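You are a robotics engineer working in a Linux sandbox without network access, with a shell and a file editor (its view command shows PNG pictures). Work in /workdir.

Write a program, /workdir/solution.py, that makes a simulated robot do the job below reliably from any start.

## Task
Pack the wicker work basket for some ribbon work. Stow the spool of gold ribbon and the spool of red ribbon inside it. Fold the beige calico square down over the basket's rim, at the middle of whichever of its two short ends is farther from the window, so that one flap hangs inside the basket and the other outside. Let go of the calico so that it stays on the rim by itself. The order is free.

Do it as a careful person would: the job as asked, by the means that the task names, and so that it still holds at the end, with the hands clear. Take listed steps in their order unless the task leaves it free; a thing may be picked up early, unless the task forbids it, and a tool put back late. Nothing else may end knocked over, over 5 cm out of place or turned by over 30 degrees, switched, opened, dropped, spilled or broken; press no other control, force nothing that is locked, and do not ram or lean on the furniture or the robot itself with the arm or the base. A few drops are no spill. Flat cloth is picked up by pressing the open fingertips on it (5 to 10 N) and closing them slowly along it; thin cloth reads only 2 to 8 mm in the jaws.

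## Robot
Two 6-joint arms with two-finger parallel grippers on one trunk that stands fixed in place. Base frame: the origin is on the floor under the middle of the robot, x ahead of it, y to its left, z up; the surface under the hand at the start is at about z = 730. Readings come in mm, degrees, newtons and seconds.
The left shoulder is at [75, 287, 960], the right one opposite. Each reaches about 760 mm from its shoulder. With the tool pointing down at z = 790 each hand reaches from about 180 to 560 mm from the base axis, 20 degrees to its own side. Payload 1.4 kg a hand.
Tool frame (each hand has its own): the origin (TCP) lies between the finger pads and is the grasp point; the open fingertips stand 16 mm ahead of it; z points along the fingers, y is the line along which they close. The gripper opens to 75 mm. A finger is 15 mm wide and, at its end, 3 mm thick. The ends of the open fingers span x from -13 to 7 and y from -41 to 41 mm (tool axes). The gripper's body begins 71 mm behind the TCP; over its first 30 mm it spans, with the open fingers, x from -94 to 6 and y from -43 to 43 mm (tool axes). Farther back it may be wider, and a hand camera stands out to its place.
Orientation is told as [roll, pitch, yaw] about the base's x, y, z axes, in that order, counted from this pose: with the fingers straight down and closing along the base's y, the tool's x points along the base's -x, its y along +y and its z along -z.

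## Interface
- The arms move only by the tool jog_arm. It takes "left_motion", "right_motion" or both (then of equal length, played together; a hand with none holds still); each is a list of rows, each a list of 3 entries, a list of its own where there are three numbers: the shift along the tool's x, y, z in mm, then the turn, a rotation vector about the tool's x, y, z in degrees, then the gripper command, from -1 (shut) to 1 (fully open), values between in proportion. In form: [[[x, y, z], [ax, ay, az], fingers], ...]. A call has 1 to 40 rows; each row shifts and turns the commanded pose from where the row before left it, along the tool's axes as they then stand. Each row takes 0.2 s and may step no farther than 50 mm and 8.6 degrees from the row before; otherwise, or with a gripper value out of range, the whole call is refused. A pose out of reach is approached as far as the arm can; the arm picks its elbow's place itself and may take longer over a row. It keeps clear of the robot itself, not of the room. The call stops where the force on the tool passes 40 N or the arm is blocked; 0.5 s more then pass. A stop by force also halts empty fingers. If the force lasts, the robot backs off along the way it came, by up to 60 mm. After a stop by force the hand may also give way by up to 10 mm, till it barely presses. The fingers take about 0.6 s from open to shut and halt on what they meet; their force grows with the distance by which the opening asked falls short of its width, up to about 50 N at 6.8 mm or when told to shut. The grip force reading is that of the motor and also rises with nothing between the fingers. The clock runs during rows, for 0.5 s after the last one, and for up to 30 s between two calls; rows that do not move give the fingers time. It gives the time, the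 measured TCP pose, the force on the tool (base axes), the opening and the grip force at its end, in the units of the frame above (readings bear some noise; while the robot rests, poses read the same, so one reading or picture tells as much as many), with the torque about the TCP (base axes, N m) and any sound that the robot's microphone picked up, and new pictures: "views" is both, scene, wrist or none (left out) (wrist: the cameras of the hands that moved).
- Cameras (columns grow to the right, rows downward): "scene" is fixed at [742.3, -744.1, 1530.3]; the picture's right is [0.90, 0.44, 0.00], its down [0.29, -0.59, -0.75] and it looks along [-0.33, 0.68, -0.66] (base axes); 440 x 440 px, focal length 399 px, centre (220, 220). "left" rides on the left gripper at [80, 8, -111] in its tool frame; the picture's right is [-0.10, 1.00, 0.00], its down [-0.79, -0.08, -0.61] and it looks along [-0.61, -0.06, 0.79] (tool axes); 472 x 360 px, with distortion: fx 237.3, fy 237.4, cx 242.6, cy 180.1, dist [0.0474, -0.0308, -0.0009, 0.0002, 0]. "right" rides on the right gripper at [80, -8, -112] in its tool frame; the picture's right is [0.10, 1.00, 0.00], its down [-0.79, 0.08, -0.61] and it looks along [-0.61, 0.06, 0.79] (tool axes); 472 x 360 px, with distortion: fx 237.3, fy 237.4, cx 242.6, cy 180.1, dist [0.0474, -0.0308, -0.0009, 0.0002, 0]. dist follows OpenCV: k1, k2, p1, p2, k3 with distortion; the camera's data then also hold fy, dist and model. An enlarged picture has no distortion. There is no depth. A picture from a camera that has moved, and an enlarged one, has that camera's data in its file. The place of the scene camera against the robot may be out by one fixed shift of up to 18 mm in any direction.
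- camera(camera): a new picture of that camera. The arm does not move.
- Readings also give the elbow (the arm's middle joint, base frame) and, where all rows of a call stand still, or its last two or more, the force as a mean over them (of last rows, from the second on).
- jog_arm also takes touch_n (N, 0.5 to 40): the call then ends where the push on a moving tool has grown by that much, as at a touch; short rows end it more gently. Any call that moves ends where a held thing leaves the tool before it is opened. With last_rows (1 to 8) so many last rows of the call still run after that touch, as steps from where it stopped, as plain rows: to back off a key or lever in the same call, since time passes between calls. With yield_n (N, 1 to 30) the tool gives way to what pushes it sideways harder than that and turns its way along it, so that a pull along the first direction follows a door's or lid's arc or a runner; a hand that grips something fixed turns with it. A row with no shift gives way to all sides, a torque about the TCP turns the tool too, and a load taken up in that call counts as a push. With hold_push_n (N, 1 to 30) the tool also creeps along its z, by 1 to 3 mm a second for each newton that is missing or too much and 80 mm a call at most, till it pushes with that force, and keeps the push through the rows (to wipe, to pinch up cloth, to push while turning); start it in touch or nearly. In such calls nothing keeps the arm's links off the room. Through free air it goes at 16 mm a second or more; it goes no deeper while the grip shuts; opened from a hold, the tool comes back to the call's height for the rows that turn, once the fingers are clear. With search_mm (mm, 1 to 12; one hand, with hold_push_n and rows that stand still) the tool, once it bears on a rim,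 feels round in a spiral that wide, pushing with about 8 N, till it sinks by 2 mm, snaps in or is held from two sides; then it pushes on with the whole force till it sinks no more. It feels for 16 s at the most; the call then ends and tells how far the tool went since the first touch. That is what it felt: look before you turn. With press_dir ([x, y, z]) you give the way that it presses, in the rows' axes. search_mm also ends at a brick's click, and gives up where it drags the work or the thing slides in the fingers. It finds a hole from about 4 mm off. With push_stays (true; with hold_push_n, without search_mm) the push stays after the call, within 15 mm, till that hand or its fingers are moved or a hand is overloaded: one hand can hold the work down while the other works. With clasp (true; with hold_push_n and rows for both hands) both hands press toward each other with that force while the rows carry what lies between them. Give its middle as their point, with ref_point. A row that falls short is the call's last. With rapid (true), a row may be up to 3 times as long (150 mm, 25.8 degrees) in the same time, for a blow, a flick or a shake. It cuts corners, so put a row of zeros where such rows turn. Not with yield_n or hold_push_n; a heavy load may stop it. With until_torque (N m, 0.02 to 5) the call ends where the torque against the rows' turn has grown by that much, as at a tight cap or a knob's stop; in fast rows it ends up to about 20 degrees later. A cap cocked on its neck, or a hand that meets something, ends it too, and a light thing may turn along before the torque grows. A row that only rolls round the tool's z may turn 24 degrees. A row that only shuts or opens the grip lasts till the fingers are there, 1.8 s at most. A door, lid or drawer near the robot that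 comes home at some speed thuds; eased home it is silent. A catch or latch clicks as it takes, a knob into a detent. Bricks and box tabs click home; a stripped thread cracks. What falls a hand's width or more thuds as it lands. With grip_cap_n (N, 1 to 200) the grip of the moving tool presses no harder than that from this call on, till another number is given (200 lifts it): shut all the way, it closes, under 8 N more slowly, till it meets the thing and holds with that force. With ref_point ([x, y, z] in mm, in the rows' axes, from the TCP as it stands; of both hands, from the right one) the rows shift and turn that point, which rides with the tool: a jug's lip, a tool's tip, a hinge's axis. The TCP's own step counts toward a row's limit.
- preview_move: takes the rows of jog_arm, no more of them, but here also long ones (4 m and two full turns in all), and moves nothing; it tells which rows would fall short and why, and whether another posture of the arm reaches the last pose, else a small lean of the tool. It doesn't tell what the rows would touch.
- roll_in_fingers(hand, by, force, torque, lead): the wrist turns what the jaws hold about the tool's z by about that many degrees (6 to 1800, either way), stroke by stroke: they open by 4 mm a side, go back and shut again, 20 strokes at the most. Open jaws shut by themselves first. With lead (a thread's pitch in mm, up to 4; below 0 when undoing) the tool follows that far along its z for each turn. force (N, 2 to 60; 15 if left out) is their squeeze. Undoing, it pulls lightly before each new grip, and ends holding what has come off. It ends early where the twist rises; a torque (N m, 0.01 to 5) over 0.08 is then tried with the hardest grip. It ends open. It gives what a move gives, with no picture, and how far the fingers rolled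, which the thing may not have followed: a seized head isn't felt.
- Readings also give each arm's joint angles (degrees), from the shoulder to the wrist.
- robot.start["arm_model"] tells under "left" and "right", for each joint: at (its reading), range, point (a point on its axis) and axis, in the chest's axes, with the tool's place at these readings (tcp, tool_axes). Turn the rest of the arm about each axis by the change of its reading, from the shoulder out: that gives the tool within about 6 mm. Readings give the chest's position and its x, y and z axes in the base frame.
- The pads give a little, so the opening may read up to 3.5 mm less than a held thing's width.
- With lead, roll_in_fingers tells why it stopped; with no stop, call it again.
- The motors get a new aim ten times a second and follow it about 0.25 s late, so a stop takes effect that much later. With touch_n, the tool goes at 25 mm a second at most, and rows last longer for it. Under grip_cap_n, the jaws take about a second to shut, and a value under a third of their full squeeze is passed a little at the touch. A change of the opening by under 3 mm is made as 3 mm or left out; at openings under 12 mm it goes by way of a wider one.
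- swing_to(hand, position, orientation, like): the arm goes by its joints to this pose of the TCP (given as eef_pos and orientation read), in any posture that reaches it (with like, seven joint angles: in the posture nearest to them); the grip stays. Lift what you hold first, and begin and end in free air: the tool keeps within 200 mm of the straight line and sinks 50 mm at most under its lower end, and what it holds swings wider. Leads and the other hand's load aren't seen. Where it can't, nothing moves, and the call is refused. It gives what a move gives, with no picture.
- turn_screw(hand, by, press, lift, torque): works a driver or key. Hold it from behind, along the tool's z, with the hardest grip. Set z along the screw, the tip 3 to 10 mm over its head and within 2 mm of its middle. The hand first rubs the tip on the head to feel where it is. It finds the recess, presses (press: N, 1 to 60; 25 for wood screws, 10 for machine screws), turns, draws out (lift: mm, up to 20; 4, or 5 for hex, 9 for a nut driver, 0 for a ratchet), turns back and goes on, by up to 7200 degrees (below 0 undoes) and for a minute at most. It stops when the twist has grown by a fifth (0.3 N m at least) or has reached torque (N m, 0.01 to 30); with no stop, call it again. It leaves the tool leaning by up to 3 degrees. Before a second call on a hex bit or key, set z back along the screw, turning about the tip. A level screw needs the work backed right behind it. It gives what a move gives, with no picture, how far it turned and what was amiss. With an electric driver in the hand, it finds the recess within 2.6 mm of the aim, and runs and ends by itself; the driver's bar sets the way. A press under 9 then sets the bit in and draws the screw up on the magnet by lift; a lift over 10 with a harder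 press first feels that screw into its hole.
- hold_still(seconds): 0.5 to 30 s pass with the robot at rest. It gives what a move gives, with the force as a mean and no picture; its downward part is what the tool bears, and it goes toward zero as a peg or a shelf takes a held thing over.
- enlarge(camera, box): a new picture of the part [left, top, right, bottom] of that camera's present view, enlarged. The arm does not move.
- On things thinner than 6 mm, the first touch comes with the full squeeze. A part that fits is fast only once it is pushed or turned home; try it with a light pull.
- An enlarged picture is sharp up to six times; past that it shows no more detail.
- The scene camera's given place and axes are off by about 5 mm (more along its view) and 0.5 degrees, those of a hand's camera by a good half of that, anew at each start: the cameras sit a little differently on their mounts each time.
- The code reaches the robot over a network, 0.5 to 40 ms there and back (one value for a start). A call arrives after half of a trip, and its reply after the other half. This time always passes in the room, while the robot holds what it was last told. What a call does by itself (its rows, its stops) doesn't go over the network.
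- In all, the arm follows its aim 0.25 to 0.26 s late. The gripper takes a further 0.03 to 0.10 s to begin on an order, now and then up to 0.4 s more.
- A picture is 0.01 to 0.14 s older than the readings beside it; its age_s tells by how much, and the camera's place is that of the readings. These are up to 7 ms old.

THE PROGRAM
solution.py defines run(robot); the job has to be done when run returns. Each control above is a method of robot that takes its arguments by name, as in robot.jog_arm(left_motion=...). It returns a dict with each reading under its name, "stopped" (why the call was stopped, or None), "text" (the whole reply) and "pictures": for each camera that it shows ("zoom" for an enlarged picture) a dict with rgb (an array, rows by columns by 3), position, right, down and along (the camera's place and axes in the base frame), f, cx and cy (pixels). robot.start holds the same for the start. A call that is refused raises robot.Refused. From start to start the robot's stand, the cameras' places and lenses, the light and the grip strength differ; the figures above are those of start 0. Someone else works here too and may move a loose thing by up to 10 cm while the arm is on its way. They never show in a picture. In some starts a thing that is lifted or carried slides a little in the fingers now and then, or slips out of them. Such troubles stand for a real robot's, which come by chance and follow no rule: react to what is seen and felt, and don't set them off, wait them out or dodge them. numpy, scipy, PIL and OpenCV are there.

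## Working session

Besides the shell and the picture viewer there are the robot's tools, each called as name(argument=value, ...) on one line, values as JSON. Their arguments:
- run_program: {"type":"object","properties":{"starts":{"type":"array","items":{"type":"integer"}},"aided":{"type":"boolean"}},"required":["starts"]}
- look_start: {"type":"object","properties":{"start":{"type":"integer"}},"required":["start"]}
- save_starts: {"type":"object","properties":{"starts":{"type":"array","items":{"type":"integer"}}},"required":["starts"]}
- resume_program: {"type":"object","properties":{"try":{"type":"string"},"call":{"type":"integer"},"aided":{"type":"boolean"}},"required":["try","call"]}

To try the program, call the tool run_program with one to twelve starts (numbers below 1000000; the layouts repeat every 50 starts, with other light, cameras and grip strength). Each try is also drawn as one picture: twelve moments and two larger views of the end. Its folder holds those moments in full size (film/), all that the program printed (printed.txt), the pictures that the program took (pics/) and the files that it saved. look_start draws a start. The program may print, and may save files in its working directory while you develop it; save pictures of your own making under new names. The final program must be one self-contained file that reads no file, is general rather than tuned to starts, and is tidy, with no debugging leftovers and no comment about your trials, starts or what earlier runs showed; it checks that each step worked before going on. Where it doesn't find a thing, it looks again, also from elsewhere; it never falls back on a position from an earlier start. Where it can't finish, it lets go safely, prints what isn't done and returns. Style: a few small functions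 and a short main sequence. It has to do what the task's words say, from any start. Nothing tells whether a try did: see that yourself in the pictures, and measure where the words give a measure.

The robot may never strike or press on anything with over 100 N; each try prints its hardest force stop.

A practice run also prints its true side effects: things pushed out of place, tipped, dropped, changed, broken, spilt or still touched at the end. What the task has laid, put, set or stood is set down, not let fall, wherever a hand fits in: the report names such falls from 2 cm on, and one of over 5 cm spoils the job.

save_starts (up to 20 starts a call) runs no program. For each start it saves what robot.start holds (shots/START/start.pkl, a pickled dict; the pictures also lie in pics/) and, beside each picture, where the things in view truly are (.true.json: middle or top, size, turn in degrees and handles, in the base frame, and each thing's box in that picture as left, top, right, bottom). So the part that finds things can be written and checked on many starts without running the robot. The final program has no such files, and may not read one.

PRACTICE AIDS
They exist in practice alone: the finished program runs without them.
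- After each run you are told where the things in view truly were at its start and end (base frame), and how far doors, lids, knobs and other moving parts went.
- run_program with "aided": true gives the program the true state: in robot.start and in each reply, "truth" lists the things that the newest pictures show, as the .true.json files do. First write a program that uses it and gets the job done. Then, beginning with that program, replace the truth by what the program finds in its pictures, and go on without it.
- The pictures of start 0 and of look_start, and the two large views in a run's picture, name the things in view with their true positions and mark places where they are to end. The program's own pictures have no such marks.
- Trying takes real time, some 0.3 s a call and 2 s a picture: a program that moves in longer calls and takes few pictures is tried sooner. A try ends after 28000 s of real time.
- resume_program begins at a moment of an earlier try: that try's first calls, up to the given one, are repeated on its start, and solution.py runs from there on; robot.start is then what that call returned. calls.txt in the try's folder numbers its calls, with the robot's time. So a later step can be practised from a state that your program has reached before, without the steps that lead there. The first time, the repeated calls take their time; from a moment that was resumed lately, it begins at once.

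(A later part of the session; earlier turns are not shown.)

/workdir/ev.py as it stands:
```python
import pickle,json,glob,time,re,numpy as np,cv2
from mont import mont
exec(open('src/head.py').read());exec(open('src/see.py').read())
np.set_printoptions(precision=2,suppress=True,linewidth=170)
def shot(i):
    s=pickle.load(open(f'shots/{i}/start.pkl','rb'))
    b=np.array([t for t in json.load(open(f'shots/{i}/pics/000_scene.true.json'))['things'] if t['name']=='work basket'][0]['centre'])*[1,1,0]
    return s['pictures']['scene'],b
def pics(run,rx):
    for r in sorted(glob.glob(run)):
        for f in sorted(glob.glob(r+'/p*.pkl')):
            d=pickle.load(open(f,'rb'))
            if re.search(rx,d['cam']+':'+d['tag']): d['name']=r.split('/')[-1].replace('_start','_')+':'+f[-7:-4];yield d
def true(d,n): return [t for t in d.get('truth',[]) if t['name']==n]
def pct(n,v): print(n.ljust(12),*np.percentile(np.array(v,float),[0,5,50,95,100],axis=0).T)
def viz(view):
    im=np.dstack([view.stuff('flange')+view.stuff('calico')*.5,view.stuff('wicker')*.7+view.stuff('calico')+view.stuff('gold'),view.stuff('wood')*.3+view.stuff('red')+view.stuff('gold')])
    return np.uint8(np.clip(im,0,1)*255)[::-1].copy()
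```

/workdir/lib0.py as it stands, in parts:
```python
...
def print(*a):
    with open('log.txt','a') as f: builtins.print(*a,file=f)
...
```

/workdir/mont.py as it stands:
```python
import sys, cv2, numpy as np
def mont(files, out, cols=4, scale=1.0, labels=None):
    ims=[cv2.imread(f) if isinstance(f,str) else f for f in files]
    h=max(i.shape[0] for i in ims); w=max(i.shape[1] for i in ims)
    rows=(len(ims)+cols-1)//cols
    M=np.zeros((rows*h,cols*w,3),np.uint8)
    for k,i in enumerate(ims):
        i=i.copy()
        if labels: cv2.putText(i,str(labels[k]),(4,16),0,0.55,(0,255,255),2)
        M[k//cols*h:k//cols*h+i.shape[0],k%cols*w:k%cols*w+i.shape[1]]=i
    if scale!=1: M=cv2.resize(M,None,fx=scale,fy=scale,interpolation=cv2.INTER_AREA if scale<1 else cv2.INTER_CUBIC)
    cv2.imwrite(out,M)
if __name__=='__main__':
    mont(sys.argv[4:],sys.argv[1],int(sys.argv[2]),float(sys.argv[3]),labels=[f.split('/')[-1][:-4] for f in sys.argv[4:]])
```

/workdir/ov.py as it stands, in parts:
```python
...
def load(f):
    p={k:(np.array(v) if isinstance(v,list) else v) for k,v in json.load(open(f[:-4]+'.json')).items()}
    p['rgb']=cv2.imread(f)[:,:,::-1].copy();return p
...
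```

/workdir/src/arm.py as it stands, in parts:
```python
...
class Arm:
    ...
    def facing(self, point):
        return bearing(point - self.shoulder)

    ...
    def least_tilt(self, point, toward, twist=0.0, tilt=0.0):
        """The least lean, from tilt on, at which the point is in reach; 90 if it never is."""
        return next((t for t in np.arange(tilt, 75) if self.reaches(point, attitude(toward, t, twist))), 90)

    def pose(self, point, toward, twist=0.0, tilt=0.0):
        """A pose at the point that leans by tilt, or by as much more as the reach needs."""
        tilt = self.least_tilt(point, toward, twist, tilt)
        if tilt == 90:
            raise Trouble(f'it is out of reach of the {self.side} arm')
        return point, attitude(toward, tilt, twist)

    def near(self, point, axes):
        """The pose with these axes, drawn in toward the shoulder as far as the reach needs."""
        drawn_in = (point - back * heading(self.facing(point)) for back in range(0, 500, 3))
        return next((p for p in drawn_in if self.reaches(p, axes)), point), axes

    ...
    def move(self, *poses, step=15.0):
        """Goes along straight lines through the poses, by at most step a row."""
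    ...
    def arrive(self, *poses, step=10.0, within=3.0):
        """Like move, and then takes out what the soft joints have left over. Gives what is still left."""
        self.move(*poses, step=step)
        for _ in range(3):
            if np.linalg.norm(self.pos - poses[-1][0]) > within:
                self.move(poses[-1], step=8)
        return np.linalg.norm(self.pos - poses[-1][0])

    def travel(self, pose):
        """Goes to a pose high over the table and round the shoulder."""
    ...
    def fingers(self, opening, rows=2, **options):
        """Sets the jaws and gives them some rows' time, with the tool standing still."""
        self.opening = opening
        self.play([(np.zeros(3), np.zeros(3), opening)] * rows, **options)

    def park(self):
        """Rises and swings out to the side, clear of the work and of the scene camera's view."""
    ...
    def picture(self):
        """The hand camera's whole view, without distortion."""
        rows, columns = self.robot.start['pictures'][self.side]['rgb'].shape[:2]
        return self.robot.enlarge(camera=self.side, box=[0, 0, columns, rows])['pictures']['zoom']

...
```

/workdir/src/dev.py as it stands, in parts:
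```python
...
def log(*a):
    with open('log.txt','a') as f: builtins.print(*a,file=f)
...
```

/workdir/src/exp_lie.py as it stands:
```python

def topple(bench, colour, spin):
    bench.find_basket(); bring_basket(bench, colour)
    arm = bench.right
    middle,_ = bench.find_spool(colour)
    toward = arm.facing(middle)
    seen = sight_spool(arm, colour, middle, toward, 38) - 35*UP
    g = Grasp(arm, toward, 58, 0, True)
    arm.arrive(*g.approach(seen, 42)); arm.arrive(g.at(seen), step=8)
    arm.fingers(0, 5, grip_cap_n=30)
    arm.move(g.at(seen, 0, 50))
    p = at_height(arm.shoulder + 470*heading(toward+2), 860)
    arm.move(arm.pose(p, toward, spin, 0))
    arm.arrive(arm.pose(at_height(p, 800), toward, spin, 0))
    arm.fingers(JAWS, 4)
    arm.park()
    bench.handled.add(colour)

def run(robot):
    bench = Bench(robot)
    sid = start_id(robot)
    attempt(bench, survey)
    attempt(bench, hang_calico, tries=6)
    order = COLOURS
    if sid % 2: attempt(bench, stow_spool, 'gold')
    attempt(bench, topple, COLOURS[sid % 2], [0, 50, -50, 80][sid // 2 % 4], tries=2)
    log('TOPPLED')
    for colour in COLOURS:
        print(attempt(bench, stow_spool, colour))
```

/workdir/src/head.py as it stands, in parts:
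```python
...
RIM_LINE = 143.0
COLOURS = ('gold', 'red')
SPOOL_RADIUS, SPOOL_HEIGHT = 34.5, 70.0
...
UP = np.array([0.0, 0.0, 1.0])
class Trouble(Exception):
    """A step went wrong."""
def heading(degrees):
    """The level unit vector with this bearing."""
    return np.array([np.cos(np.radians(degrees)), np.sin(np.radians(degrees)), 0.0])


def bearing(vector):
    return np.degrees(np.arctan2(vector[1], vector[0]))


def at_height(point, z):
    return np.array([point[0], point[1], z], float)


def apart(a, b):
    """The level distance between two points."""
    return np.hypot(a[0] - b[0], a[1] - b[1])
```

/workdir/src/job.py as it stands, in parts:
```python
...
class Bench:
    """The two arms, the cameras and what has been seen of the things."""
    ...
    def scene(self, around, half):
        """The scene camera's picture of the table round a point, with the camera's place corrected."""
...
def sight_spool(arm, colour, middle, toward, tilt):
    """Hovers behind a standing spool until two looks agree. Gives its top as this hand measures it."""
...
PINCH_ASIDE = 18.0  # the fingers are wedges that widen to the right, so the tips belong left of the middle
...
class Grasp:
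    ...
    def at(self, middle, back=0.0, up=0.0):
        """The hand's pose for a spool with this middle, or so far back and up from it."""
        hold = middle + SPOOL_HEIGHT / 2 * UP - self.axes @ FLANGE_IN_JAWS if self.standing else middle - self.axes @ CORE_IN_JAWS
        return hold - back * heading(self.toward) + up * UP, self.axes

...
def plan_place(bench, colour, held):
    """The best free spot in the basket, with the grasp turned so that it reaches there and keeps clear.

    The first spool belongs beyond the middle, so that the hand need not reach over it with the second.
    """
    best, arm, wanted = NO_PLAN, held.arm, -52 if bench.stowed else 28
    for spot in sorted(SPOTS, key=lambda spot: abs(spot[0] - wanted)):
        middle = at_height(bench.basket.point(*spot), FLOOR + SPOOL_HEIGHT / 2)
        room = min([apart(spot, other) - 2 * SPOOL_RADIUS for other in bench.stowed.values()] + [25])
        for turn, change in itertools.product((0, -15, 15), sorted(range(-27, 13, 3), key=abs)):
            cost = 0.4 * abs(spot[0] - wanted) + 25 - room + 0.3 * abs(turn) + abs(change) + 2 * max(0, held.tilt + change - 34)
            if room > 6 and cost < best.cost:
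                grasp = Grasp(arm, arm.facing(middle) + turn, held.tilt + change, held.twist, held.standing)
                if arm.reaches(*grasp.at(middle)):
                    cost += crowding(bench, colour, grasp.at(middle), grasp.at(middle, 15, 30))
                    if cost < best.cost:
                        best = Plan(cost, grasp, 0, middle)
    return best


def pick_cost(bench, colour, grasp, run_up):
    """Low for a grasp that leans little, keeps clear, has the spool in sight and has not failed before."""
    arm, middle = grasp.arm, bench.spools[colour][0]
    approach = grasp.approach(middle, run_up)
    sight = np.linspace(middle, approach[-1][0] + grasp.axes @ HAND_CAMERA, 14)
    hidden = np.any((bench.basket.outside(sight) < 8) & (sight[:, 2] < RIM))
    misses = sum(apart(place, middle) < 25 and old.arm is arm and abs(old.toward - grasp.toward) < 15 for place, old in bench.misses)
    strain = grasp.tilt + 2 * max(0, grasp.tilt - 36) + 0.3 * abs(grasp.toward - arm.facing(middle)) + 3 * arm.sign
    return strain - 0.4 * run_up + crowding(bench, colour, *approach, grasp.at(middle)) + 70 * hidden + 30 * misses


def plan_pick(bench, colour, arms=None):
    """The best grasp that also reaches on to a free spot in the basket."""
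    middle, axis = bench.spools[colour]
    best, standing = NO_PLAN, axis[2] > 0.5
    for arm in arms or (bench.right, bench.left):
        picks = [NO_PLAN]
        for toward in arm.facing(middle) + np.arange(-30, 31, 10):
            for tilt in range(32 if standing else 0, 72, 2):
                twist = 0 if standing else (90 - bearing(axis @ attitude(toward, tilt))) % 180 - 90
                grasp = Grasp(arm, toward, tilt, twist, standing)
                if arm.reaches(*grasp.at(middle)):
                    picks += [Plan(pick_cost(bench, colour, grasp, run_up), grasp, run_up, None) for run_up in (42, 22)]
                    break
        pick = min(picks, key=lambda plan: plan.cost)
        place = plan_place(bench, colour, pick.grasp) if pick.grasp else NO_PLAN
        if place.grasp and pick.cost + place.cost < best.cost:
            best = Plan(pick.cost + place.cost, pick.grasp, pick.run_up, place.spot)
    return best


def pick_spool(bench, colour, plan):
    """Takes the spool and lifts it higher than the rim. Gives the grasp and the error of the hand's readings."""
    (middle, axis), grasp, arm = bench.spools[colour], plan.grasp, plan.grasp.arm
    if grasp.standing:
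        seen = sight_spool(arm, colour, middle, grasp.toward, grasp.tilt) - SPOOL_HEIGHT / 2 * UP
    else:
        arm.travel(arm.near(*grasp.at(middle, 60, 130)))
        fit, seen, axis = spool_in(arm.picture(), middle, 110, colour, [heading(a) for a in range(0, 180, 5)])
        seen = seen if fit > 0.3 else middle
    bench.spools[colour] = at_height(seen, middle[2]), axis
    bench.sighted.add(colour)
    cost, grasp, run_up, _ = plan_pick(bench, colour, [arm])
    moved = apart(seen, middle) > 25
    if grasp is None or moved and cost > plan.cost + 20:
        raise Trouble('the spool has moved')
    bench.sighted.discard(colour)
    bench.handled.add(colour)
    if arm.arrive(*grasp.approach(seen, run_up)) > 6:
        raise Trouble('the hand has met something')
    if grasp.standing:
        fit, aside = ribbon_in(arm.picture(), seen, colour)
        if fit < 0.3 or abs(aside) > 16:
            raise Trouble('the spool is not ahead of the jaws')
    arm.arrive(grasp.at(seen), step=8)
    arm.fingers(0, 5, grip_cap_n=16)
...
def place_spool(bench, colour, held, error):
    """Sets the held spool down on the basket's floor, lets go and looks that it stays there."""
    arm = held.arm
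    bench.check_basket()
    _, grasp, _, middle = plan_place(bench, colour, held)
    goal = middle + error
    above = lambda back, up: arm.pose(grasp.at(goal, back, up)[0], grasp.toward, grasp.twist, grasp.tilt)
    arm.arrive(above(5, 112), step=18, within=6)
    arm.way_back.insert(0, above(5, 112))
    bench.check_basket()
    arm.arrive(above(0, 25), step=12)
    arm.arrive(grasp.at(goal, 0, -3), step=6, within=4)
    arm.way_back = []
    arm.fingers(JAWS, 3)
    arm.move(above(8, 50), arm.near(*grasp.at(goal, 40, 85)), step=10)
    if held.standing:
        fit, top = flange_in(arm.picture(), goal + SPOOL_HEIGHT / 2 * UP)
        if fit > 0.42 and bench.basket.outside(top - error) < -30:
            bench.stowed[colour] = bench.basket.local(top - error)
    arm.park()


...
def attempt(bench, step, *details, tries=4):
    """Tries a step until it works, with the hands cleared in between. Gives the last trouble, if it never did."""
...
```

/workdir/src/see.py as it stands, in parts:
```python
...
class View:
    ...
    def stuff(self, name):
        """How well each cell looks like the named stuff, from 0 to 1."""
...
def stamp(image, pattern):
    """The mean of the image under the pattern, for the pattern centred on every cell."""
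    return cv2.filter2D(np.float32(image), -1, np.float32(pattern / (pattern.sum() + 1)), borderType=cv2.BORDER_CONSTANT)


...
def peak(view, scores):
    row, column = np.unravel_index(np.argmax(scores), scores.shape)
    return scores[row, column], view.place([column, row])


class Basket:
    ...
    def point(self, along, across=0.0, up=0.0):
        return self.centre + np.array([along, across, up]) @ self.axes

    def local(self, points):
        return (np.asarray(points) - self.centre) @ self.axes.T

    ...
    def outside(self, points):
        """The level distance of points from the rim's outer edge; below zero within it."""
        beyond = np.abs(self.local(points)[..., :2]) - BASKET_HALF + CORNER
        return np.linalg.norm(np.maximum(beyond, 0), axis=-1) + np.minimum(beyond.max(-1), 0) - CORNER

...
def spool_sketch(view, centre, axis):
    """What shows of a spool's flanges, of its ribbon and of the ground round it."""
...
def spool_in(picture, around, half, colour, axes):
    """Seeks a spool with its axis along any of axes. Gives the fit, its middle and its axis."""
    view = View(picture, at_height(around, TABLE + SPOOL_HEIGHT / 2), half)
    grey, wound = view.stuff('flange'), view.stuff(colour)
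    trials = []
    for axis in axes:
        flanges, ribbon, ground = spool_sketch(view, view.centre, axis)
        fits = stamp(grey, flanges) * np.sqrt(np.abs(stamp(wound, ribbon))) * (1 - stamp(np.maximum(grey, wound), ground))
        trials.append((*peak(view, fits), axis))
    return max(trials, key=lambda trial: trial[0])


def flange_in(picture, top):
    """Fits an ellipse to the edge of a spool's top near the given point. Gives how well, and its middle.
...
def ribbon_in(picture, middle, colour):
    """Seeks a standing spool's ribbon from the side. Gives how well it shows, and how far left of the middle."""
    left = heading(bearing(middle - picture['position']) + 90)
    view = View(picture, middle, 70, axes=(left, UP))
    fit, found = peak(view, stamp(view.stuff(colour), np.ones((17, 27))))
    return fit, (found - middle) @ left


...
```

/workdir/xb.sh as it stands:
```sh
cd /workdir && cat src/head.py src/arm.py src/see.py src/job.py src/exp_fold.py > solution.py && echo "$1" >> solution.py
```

View /workdir/view/a.png

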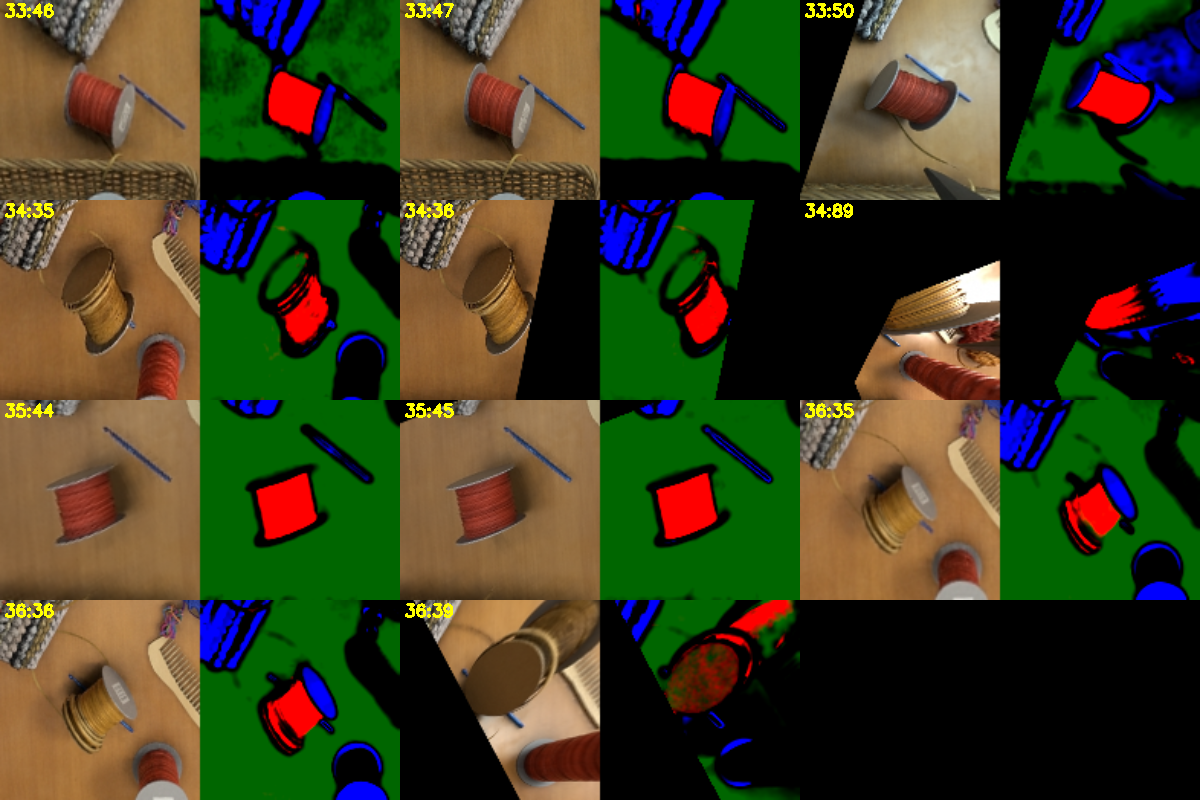

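```bash
cd /workdir && python3 - <<'E'
p='src/see.py';s=open(p).read()
def rep(a,b):
    global s
    assert s.count(a)==1,(s.count(a),a)
    s=s.replace(a,b)
rep('''    grey, wound = view.stuff('flange'), view.stuff(colour)
    trials = []
    for axis in axes:
        flanges, ribbon, ground = spool_sketch(view, view.centre, axis)
        fits = stamp(grey, flanges) * np.sqrt(np.abs(stamp(wound, ribbon))) * (1 - stamp(np.maximum(grey, wound), ground))
        trials.append((*peak(view, fits), axis))
''','''    grey, wound, wood = view.stuff('flange'), view.stuff(colour), view.stuff('wood')
    trials = []
    for axis in axes:
        flanges, ribbon, ground = spool_sketch(view, view.centre, axis)
        if axis[2]:
            fits = stamp(grey, flanges) * np.sqrt(np.abs(stamp(wound, ribbon)))
        else:  # the end that shows may be the underside, which is card of the table's colour
            fits = stamp(wound, ribbon) * (1 - stamp(wound + 0.2 * wood, flanges))
        trials.append((*peak(view, fits * (1 - stamp(np.maximum(grey, wound), ground))), axis))
''')
open(p,'w').write(s)
E
cat > ev17.py <<'E'
from ev import *
import sys,re
LY=[heading(a) for a in range(0,180,10)]
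for run in sorted(glob.glob('runs/025_*')):
    t=open(run+'/log.txt').read().split('TOPPLED')[1]
    col=COLOURS[int(run.split('start')[-1])%2]
    for k in re.findall(r'pic (\d+) scene scene<search<find_spool',t)[:2]:
        d=pickle.load(open(f'{run}/p{int(k):03d}.pkl','rb'));p=d['pic']
        c=min([np.array(t['centre']) for t in true(d,'ribbon spool')],key=lambda c:apart(c,[500,-130]))
        a=spool_in(p,c,450,col,[UP]);b=spool_in(p,c,450,col,LY)
        print(run[-2:],k,col,'stand %.2f'%a[0],np.int32(a[1]-c)[:2],'lie %.2f'%b[0],np.int32(b[1]-c)[:2],round(bearing(b[2])))
rows=[]
for i in range(0,60,2):
    p,b=shot(i)
    for col,off in(('gold',(-99,-253,765)),('red',(-65,-145,765))):
        c=b+off;a=spool_in(p,c,450,col,[UP]);l=spool_in(p,c,450,col,LY)
        rows.append((a[0],l[0],a[0]-l[0],apart(l[1],c)))
        if a[0]-l[0]<.05: print(i,col,np.round(rows[-1],2))
pct('standing',rows)
E
python3 ev17.py
```

```text
33 46 red stand 0.29 [-160 -334] lie 0.84 [ 2 10] 30
33 47 red stand 0.20 [-24 -58] lie 0.84 [ 2 12] 30
34 35 gold stand 0.15 [-122 -124] lie 0.62 [  2 -12] 80
34 36 gold stand 0.16 [-120 -128] lie 0.65 [26 -6] 130
35 44 red stand 0.37 [316 -34] lie 0.87 [-18   2] 80
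35 45 red stand 0.37 [316 -34] lie 0.88 [-18   2] 80
36 35 gold stand 0.22 [-138 -114] lie 0.69 [-4 14] 140
36 36 gold stand 0.22 [-142 -110] lie 0.73 [-2 14] 140
0 red [  0.74   0.71   0.03 390.98]
12 red [  0.28   0.62  -0.34 370.8 ]
22 red [  0.35   0.38  -0.03 126.57]
32 gold [  0.13   0.41  -0.28 454.86]
42 red [  0.45   0.51  -0.05 349.29]
46 red [  0.78   0.77   0.01 396.99]
standing     [0.13 0.45 0.71 0.82 0.87] [0.17 0.21 0.45 0.63 0.77] [-0.34 -0.03  0.26  0.44  0.48] [ 32.98  35.95 126.8  455.32 487.12]
```

```bash
cd /workdir && cat > ev18.py <<'E'
from ev import *
LY=[heading(a) for a in range(0,180,10)]
for i in range(1,60,3):
    p,b=shot(i);out=[]
    for col,off in(('gold',(-99,-253,765)),('red',(-65,-145,765))):
        c=b+off;l=spool_in(p,c,450,col,LY);a=spool_in(p,c,450,col,[UP])
        out.append(f'{col} {a[0]:.2f} {l[0]:.2f} {np.int32(l[1]-b)[:2]}')
    print(i,np.int32(b[:2]),*out)
E
python3 ev18.py
```

```text
1 [655 110] gold 0.73 0.19 [ -61 -269] red 0.82 0.42 [ 145 -261]
4 [705 110] gold 0.66 0.46 [303  21] red 0.71 0.52 [ -81 -175]
7 [655 110] gold 0.67 0.30 [ -85 -293] red 0.75 0.45 [ 133 -285]
10 [705 110] gold 0.72 0.46 [259   9] red 0.69 0.52 [ -97 -177]
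13 [655 110] gold 0.51 0.46 [303   9] red 0.76 0.44 [  17 -239]
16 [705 110] gold 0.69 0.46 [ -33 -249] red 0.82 0.50 [ 187 -241]
19 [655 110] gold 0.70 0.35 [ -81 -275] red 0.86 0.51 [ 139 -267]
22 [705 110] gold 0.50 0.29 [ -83 -187] red 0.35 0.38 [  61 -157]
25 [655 110] gold 0.49 0.22 [ -77 -199] red 0.35 0.49 [-27 207]
28 [705 110] gold 0.64 0.21 [ -81 -305] red 0.76 0.41 [ 135 -287]
31 [655  60] gold 0.66 0.29 [ -43 -245] red 0.76 0.44 [-17 165]
34 [655 160] gold 0.70 0.50 [ -83 -305] red 0.71 0.51 [ -69 -207]
37 [605 160] gold 0.74 0.64 [ -63 -297] red 0.89 0.87 [ 237 -407]
40 [655  60] gold 0.71 0.56 [ -63 -249] red 0.74 0.49 [ -1 179]
43 [655 160] gold 0.57 0.45 [283  13] red 0.73 0.41 [   1 -233]
46 [655 160] gold 0.67 0.50 [301  25] red 0.78 0.77 [ 235 -405]
49 [655 160] gold 0.58 0.42 [279  -7] red 0.72 0.41 [   5 -251]
52 [655  60] gold 0.73 0.53 [ -17 -269] red 0.78 0.73 [ 255 -405]
55 [655 160] gold 0.74 0.49 [ -61 -301] red 0.81 0.49 [ -35 -201]
58 [655  60] gold 0.60 0.22 [259  21] red 0.80 0.41 [ 113 -275]
```

```bash
cd /workdir && python3 - <<'E'
p='src/see.py';s=open(p).read()
def rep(a,b):
    global s
    assert s.count(a)==1,(s.count(a),a)
    s=s.replace(a,b)
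rep('''    trials = []
    for axis in axes:
        flanges''','''    in_reach, trials = np.linalg.norm(view.points[..., :2], axis=-1) < 830, []
    for axis in axes:
        flanges''')
rep("fits = stamp(wound, ribbon) * (1 - stamp(wound + 0.2 * wood, flanges))","fits = 0.8 * stamp(wound, ribbon) * (1 - stamp(wound + 0.2 * wood, flanges))")
rep("peak(view, fits * (1 - stamp(np.maximum(grey, wound), ground)))","peak(view, fits * in_reach * (1 - stamp(np.maximum(grey, wound), ground)))")
rep('''"""Seeks a standing spool's ribbon from the side.''','''"""Seeks a spool's ribbon from the side.''')
open(p,'w').write(s)
p='src/job.py';s=open(p).read()
rep("sorted(range(-27, 13, 3), key=abs)","sorted(range(-27, 28, 3), key=abs)")
rep("for tilt in range(32 if standing else 0, 72, 2):","for tilt in range(32 if standing else 16, 72, 2):")
rep('''    strain = grasp.tilt + 2 * max(0, grasp.tilt - 36) + 0.3 * abs(grasp.toward - arm.facing(middle)) + 3 * arm.sign
    return strain - 0.4''','''    strain = grasp.tilt + 2 * max(0, grasp.tilt - 36) + 0.3 * abs(grasp.toward - arm.facing(middle)) + 0.1 * abs(grasp.twist)
    unaligned = arm.sign * (3 if grasp.standing else 30)  # the scene camera is aligned with the right hand
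    return strain + unaligned - 0.4''')
a=s.index("def pick_spool(");b=s.index("    bench.sighted.discard(colour)\n    bench.handled")
s=s[:a]+'''def pick_spool(bench, colour, plan):
    """Takes the spool and lifts it higher than the rim. Gives the grasp and the error of the hand's readings."""
    (cost, grasp, run_up, _), arm = plan, plan.grasp.arm
    seen = middle = bench.spools[colour][0]
    if grasp.standing:
        seen = sight_spool(arm, colour, middle, grasp.toward, grasp.tilt) - SPOOL_HEIGHT / 2 * UP
        bench.spools[colour] = at_height(seen, middle[2]), UP
        bench.sighted.add(colour)
        cost, grasp, run_up, _ = plan_pick(bench, colour, [arm])
    else:
        arm.travel(arm.near(*grasp.at(middle, 40, 150)))
    moved = apart(seen, middle) > 25
    if grasp is None or moved and cost > plan.cost + 20:
        raise Trouble('the spool has moved')
'''+s[b:]
rep('''    if held.standing:
        fit, top = flange_in(arm.picture(), goal + SPOOL_HEIGHT / 2 * UP)
        if fit > 0.42 and bench.basket.outside(top - error) < -30:
            bench.stowed[colour] = bench.basket.local(top - error)
''','''    picture = arm.picture()
    fit, found = flange_in(picture, goal + SPOOL_HEIGHT / 2 * UP) if held.standing else (ribbon_in(picture, goal, colour)[0], goal)
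    if fit > 0.42 and bench.basket.outside(found - error) < -30:
        bench.stowed[colour] = bench.basket.local(found - error)
''')
open(p,'w').write(s)
E
python3 mk.py src/head.py src/arm.py src/see.py src/job.py src/exp_lie.py src/dev.py
```

```text
(no output)
```

run_program(starts=[33,34,35,36], aided=true)

```text
start 33: the program ran to its end; ended at 234 s after 162 calls; force stops 0; side effects: none; picture: runs/026_start33/film.png
truly, at the start (base frame, mm): ribbon spool middle [606.0, -143.0, 765.0], turned 32.0 degrees; work basket middle [705.0, 110.0, 775.0], turned 0.0 degrees; ribbon spool middle [640.0, -35.0, 765.0], turned -90.0 degrees; calico square middle [410.0, 151.0, 731.0], its own corners [[304.0, 251.0, 731.0], [306.0, 57.0, 732.0], [503.0, 58.0, 733.0], [501.0, 251.0, 732.0]], 100% lying open; woven pouch middle [393.0, -397.0, 747.0]; dotted lining middle [365.0, -528.0, 733.0], its own corners [[267.0, -462.0, 733.0], [368.0, -640.0, 734.0], [453.0, -571.0, 736.0], [373.0, -439.0, 746.0]], 100% lying open; gold strap end middle [370.0, -288.0, 732.0]; gold strap middle [484.0, -302.0, 760.0]; woven pouch middle [465.0, -276.0, 748.0]; flowered ribbon end middle [551.0, -468.0, 734.0]; leather tag middle [605.0, 294.0, 731.0], turned -82.0 degrees; flowered ribbon middle [614.0, -483.0, 734.0]
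truly, at the end (base frame, mm): ribbon spool middle [505.0, 94.0, 774.0], turned 63.0 degrees; work basket middle [473.0, 122.0, 775.0], turned 2.0 degrees; ribbon spool middle [396.0, 73.0, 773.0], turned -84.0 degrees; calico square middle [335.0, 132.0, 781.0], its own corners [[327.0, 197.0, 740.0], [324.0, 57.0, 730.0], [347.0, 60.0, 739.0], [344.0, 179.0, 742.0]], 27% lying open; dotted lining middle [365.0, -528.0, 733.0], its own corners [[267.0, -462.0, 733.0], [368.0, -640.0, 734.0], [453.0, -571.0, 736.0], [373.0, -439.0, 746.0]], 100% lying open; pressing board middle [425.0, 540.0, 741.0], turned -90.0 degrees; woven pouch middle [393.0, -397.0, 747.0]; gold strap end middle [370.0, -288.0, 732.0]; gold strap middle [484.0, -302.0, 760.0]; flowered ribbon end middle [551.0, -468.0, 734.0]
None
None

start 34: the program ran to its end; ended at 227 s after 156 calls; force stops 0; side effects: none; picture: runs/026_start34/film.png
truly, at the start (base frame, mm): ribbon spool middle [556.0, -93.0, 765.0], turned 32.0 degrees; work basket middle [655.0, 160.0, 775.0], turned 0.0 degrees; ribbon spool middle [590.0, 15.0, 765.0], turned -90.0 degrees; calico square middle [360.0, 201.0, 731.0], its own corners [[254.0, 301.0, 731.0], [256.0, 107.0, 732.0], [453.0, 108.0, 733.0], [451.0, 301.0, 732.0]], 100% lying open; woven pouch middle [343.0, -347.0, 747.0]; dotted lining middle [315.0, -478.0, 733.0], its own corners [[217.0, -412.0, 733.0], [318.0, -590.0, 734.0], [403.0, -521.0, 736.0], [323.0, -389.0, 746.0]], 100% lying open; gold strap end middle [320.0, -238.0, 732.0]; gold strap middle [434.0, -252.0, 760.0]; flowered ribbon end middle [501.0, -417.0, 734.0]; woven pouch middle [415.0, -226.0, 748.0]; flowered ribbon middle [564.0, -433.0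, 734.0]; crochet hook middle [510.0, -66.0, 732.0], turned -90.0 degrees; gold ribbon middle [477.0, -108.0, 731.0]; leather tag middle [555.0, 344.0, 731.0], turned -82.0 degrees
truly, at the end (base frame, mm): ribbon spool middle [481.0, 163.0, 773.0], turned -102.0 degrees; work basket middle [431.0, 171.0, 775.0], turned 0.0 degrees; ribbon spool middle [385.0, 149.0, 773.0], turned -60.0 degrees; calico square middle [298.0, 175.0, 782.0], its own corners [[278.0, 261.0, 745.0], [278.0, 104.0, 735.0], [322.0, 95.0, 739.0], [359.0, 250.0, 738.0]], 31% lying open; dotted lining middle [315.0, -478.0, 733.0], its own corners [[217.0, -412.0, 733.0], [318.0, -590.0, 734.0], [403.0, -521.0, 736.0], [323.0, -389.0, 746.0]], 100% lying open; pressing board middle [375.0, 590.0, 741.0], turned -90.0 degrees; woven pouch middle [343.0, -347.0, 747.0]; sponge middle [-110.0, 790.0, 816.0]; flowered ribbon end middle [501.0, -417.0, 734.0]; gold strap end middle [319.0, -238.0, 732.0]
None
None

start 35: the program ran to its end; ended at 218 s after 144 calls; force stops 0; side effects: none; picture: runs/026_start35/film.png
truly, at the start (base frame, mm): ribbon spool middle [556.0, -143.0, 765.0], turned 32.0 degrees; work basket middle [655.0, 110.0, 775.0], turned 0.0 degrees; ribbon spool middle [590.0, -35.0, 765.0], turned -90.0 degrees; calico square middle [360.0, 151.0, 731.0], its own corners [[254.0, 251.0, 731.0], [256.0, 57.0, 732.0], [453.0, 58.0, 733.0], [451.0, 251.0, 732.0]], 100% lying open; woven pouch middle [343.0, -397.0, 747.0]; dotted lining middle [315.0, -528.0, 733.0], its own corners [[217.0, -462.0, 733.0], [318.0, -640.0, 734.0], [403.0, -571.0, 736.0], [323.0, -439.0, 746.0]], 100% lying open; gold strap end middle [320.0, -288.0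, 732.0]; gold strap middle [434.0, -302.0, 760.0]; woven pouch middle [415.0, -276.0, 748.0]; flowered ribbon end middle [501.0, -468.0, 734.0]; flowered ribbon middle [564.0, -483.0, 734.0]; leather tag middle [555.0, 294.0, 731.0], turned -82.0 degrees; leather tag middle [607.0, 290.0, 731.0], turned -91.0 degrees; gold ribbon middle [477.0, -158.0, 731.0]; crochet hook middle [510.0, -116.0, 732.0], turned -90.0 degrees
truly, at the end (base frame, mm): ribbon spool middle [458.0, 136.0, 774.0], turned 63.0 degrees; work basket middle [437.0, 160.0, 775.0], turned 5.0 degrees; ribbon spool middle [367.0, 180.0, 772.0], turned 22.0 degrees; calico square middle [303.0, 142.0, 779.0], its own corners [[279.0, 235.0, 731.0], [306.0, 49.0, 731.0], [346.0, 80.0, 739.0], [328.0, 230.0, 744.0]], 28% lying open; dotted lining middle [315.0, -528.0, 733.0], its own corners [[217.0, -462.0, 733.0], [318.0, -640.0, 734.0], [403.0, -571.0, 736.0], [323.0, -439.0, 746.0]], 100% lying open; pressing board middle [375.0, 540.0, 741.0], turned -90.0 degrees; woven pouch middle [343.0, -397.0, 747.0]; gold strap end middle [320.0, -288.0, 732.0]; sponge middle [-110.0, 740.0, 816.0]; flowered ribbon end middle [501.0, -468.0, 734.0]; gold strap middle [434.0, -302.0, 760.0]; woven pouch middle [415.0, -276.0, 747.0]
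truly, parts that move: eyelet press lever turns from 0 (shut) to 40 (open) degrees: -0 at the start, -0 to -0 on the way, -0 at the end
None
None

start 36: the program ran to its end; ended at 246 s after 175 calls; force stops 0; side effects: hook blue was pushed out of place; picture: runs/026_start36/film.png
truly, at the start (base frame, mm): ribbon spool middle [556.0, -193.0, 765.0], turned 32.0 degrees; work basket middle [655.0, 60.0, 775.0], turned 0.0 degrees; ribbon spool middle [590.0, -85.0, 765.0], turned -90.0 degrees; calico square middle [360.0, 101.0, 731.0], its own corners [[254.0, 201.0, 731.0], [256.0, 7.0, 732.0], [453.0, 8.0, 733.0], [451.0, 201.0, 732.0]], 100% lying open; woven pouch middle [343.0, -447.0, 747.0]; dotted lining middle [315.0, -578.0, 733.0], its own corners [[217.0, -512.0, 733.0], [318.0, -690.0, 734.0], [403.0, -621.0, 736.0], [323.0, -489.0, 746.0]], 100% lying open; gold strap end middle [320.0, -338.0, 732.0]; gold strap middle [434.0, -352.0, 760.0]; woven pouch middle [415.0, -326.0, 748.0]; flowered ribbon end middle [501.0, -518.0, 734.0]; flowered ribbon middle [564.0, -533.0, 734.0]; leather tag middle [555.0, 244.0, 731.0], turned -82.0 degrees; gold ribbon middle [477.0, -208.0, 731.0]
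truly, at the end (base frame, mm): ribbon spool middle [500.0, 113.0, 772.0], turned 122.0 degrees; work basket middle [465.0, 83.0, 775.0], turned -2.0 degrees; ribbon spool middle [413.0, 125.0, 773.0], turned -62.0 degrees; calico square middle [330.0, 106.0, 780.0], its own corners [[346.0, 209.0, 744.0], [316.0, 39.0, 731.0], [336.0, 24.0, 746.0], [395.0, 158.0, 739.0]], 30% lying open; dotted lining middle [315.0, -578.0, 733.0], its own corners [[217.0, -512.0, 733.0], [318.0, -690.0, 734.0], [403.0, -621.0, 736.0], [323.0, -489.0, 746.0]], 100% lying open; pressing board middle [375.0, 490.0, 741.0], turned -90.0 degrees; woven pouch middle [343.0, -447.0, 747.0]; gold strap end middle [320.0, -338.0, 732.0]; sponge middle [-110.0, 690.0, 816.0]; gold strap middle [434.0, -352.0, 760.0]; woven pouch middle [415.0, -326.0, 747.0]; iron heat dial middle [400.0, 840.0, 817.0], turned to 0.0 degrees (shut 0.0, open 270.0); flowered ribbon end middle [501.0, -518.0, 734.0]; iron middle [385.0, 840.0, 814.0], turned 0.0 degrees; heatproof iron rest middle [385.0, 840.0, 734.0], turned -90.0 degrees
truly, parts that move: iron heat dial turns from 0 (shut) to 270 (open) degrees: 0 at the start, 0 to 0 on the way, 0 at the end; eyelet press lever turns from 0 (shut) to 40 (open) degrees: -0 at the start, -0 to -0 on the way, -0 at the end; eyelet press ram slides from 0 (shut) to 22 (open) mm: -0 at the start, -0 to -0 on the way, -0 at the end
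None
None
```

```bash
cd /workdir && cat > by.py <<'E'
from ev import *
import sys
for r in sorted(glob.glob(sys.argv[1]),key=lambda s:(s.split('_')[0],int(s.split('start')[-1]))):
    first={};big={}
    for f in sorted(glob.glob(r+'/p*.pkl')):
        d=pickle.load(open(f,'rb'))
        for t in d.get('truth',[]):
            n=t['name'];c=np.array(t.get('centre',t.get('top',[0,0,0])))
            if n in('ribbon spool','work basket','calico square','gold ribbon'): continue
            L=first.setdefault(n,[])
            multi=n in('leather tag','woven pouch') or sum(u['name']==n for u in d['truth'])>1
            if not L: L.append(c);continue
            dist=min(np.linalg.norm(c-x) for x in L)
            if multi and dist>30 and int(f[-7:-4])<12: L.append(c);continue
            if dist>6 and dist>big.get(n,(0,))[0]+2 and not(multi and dist>30): big[n]=(round(dist),f[-7:-4],d['tag'].split('<')[1:3])
    print(r[5:],*[f'{k}:{v[0]}@{v[1]}' for k,v in big.items()])
E
python3 by.py 'runs/02[346]_*'; grep -n "pic\|TOPPLED" runs/026_start36/log.txt | sed -n 30,42p | cut -c1-90
```

```text
023_start2 yarn strand:208@017
023_start19 yarn strand:208@017 leather tag:8@094
023_start23 yarn strand:208@017
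023_start24 yarn strand:208@017
023_start25 yarn strand:208@011
023_start26 yarn strand:208@021
023_start27 yarn strand:208@017
023_start28 yarn strand:208@017
024_start19 yarn strand:208@017 leather tag:9@039
024_start23 yarn strand:208@017
024_start29 yarn strand:208@017
024_start30 yarn strand:208@017
024_start31 yarn strand:208@017
024_start32 yarn strand:208@020
026_start33 yarn strand:208@022
026_start34 yarn strand:208@017 weaving comb:20@039
026_start35 yarn strand:208@017
026_start36 yarn strand:208@017 crochet hook:9@050
91:58    pic 30 scene scene<bare_share<_bs2<hover_over_calico<pinch_calico
96:62    pic 31 left picture<pinch_calico<g<hang_calico<attempt
101:65    pic 32 scene scene<bare_share<_bs2<check_basket<fold_over_rim
111:74    pic 33 scene scene<search<find_basket<hang_calico<attempt
113:75    pic 34 scene scene<search<find_basket<hang_calico<attempt
115:76    pic 35 scene scene<calico_hangs<g<hang_calico<attempt
117:78    pic 36 left picture<calico_hangs<g<hang_calico<attempt
121:80    pic 37 scene scene<search<find_basket<topple<attempt
123:81    pic 38 scene scene<search<find_basket<topple<attempt
128:84    pic 39 scene scene<bare_share<_bs2<check_basket<slide_basket
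144:99    pic 40 scene scene<search<find_basket<slide_basket<bring_basket
146:100    pic 41 scene scene<search<find_basket<slide_basket<bring_basket
149:101    pic 42 scene scene<search<find_spool<topple<attempt
```

```bash
cd /workdir && cat src/exp_fold.py xb.sh xs.py; python3 - <<'E'
import pickle,glob
d=pickle.load(open(sorted(glob.glob('/workdir/runs/026_start36/p*.pkl'))[34],'rb'))
print([t for t in d['truth'] if 'calico' in t['name']])
E
```

```text
def run(robot):
    first=robot.camera(camera='scene');tb=[t for t in first['truth'] if t['name']=='work basket'][0]['centre']
    robot.start['pictures']=dict(first['pictures'],left=robot.camera(camera='left')['pictures']['left'])
    bench=Bench(robot);arm=bench.left;arm.opening=0
    c=[t for t in first['truth'] if t['name']=='calico square'][0]
    basket=bench.basket=Basket(np.array(tb)+[*OFF,0],0);k=[0]
    def snap():
        p=bench.scene(np.array(tb)+[-170,10,60],170);k[0]+=1
        r=robot.camera(camera='left');t=[t for t in r['truth'] if t['name']=='calico square']
        cv2.imwrite(f's{k[0]:02d}.png',np.hstack([cv2.resize(p['rgb'],(400,360)),cv2.resize(r['pictures']['left']['rgb'],(472,360))])[:,:,::-1])
        if t: print(k[0],np.int32(arm.pos),t[0]['centre'],np.int32(t[0]['own_corners']).tolist())
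    def tips_at(inward,up,side=0):
        tips=basket.point(inward-RIM_LINE,side,up)
        axes=arm.pose(tips+10*UP,basket.yaw,-90,10)[1]
        return arm.pose(tips-16*axes[:,2],basket.yaw,-90,10)
    VARIANT(arm,tips_at,snap)
    arm.fingers(20)
    arm.move(tips_at(50,15),tips_at(40,80),step=12)
    arm.travel(arm.pose(basket.point(-RIM_LINE-90,0,100),basket.yaw,0,12));snap()
def v0(arm,tips_at,snap,radius=42):
    snap();arm.move((arm.pos+70*UP,arm.axes));snap()
    arm.move(tips_at(-90,40));snap()
    arm.move(tips_at(-45,radius+17));snap();arm.move(tips_at(0,radius+24));snap();arm.move(tips_at(radius/2,radius+24))
    arc=[tips_at(radius*np.sin(a),radius*np.cos(a)) for a in np.radians([37,*np.linspace(60,115,4)])]
    arm.arrive(arc[0],within=5);snap();arm.arrive(*arc[1:],within=5);snap()
def v1(arm,tips_at,snap,radius=42,high=32):
    arm.move((arm.pos+70*UP,arm.axes))
    arm.move(tips_at(-65,high-25));snap()
    arm.move(tips_at(-25,high));snap();arm.move(tips_at(10,high+3));snap()
    a0=np.degrees(np.arccos(high/radius)) if high<radius*.8 else 37
    arc=[tips_at(radius*np.sin(a),radius*np.cos(a)) for a in np.radians(np.linspace(a0,115,5))]
    arm.arrive(arc[0],within=5);snap();arm.arrive(*arc[1:],within=5);snap()
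cd /workdir && cat src/head.py src/arm.py src/see.py src/job.py src/exp_fold.py > solution.py && echo "$1" >> solution.py
import sys,glob,cv2,numpy as np
from mont import mont
fs=[f for g in sys.argv[3:] for f in sorted(glob.glob(g))]
ims=[cv2.imread(f) for f in fs];ims=[np.uint8(255*np.clip(im/np.percentile(im,99.5),0,1)**.8) for im in ims]
mont(ims,'view/a.png',int(sys.argv[1]),float(sys.argv[2]),[f.split('/')[1].replace('_start','_')+' '+f[-6:-4] for f in fs])
[{'name': 'calico square', 'centre': [522.0, 79.0, 780.0], 'corners': [[597.0, 136.0, 741.0], [527.0, 182.0, 791.0], [480.0, 12.0, 731.0], [546.0, -7.0, 747.0]], 'top_z': 824.0, 'own_corners': [[529.0, 183.0, 749.0], [480.0, 12.0, 731.0], [526.0, 7.0, 744.0], [597.0, 136.0, 741.0]], 'lies_open': 0.36}]
```

```bash
cd /workdir && cat > src/exp_f2.py <<'E'

def fold_over_rim(bench, tail):
    arm, basket = bench.left, bench.basket
    radius = np.clip(tail - 88, 42, 70)
    k=[0]
    def snap():
        if not SNAP: return
        p=bench.scene(basket.point(-190,10,20),130);k[0]+=1
        cv2.imwrite(f's{k[0]:02d}.png',cv2.resize(p['rgb'],(300,270))[:,:,::-1])
    def tips_at(inward, up, lean=10, roll=0, turn=0):
        tips = basket.point(inward - RIM_LINE, PINCH_ASIDE, up) + bench.left_error
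        axes = arm.pose(tips + 10 * UP, basket.yaw, -90, lean)[1]
        pos, axes = arm.pose(tips - 16 * axes[:, 2], basket.yaw, -90, lean)
        return pos, Rotation.from_euler('xz',[roll,turn],degrees=True).as_matrix()@axes
    tilt = arm.least_tilt(basket.point(radius - RIM_LINE) + bench.left_error, basket.yaw, -90, 10)
    end = min(130, 180 - tilt - np.degrees(np.arcsin(32 * np.cos(np.radians(tilt)) / radius)))
    arc = [tips_at(radius * np.sin(a), radius * np.cos(a)) for a in np.radians([37, *np.linspace(60, end, 4)])]
    way_out = [tips_at(radius, 15), tips_at(radius - 10, 80)]
    snap()
    CARRY(arm,tips_at,radius,snap)
    arm.arrive(arc[0], within=5);snap()
    arm.arrive(*arc[1:], within=5)
    arm.way_back = []
    arm.fingers(20)
    arm.move(*way_out, step=12)

def carry(*v):
    def f(arm,tips_at,radius,snap):
        arm.move(tips_at(-90, 40,*v));snap()
        arm.move(tips_at(-45, radius + 17,*v));snap()
        arm.move(tips_at(0, radius + 24,*v));snap()
        arm.move(tips_at(radius / 2, radius + 24,*v))
    return f

def run(robot):
    bench = Bench(robot)
    attempt(bench, survey)
    bench.window=0
    attempt(bench, hang_calico, tries=3)
    arm=bench.left;b=bench.basket
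    arm.travel(arm.pose(b.point(-RIM_LINE - 60, 0, 150), b.yaw, 0, 0))
    im=arm.picture()['rgb'];h,w=im.shape[:2]
    cv2.imwrite('s09.png',cv2.resize(im[int(h*.05):int(h*.6),int(w*.25):int(w*.78)][::-1,::-1,::-1],(300,270)))
    arm.park()
SNAP=True
E
cat > xb2.sh <<'E'
cd /workdir && echo "$1" > /tmp/v.py && python3 mk.py src/head.py src/arm.py src/see.py src/job.py src/exp_f2.py /tmp/v.py src/dev.py
E
bash xb2.sh 'CARRY=carry(-20)'
```

```text
(no output)
```

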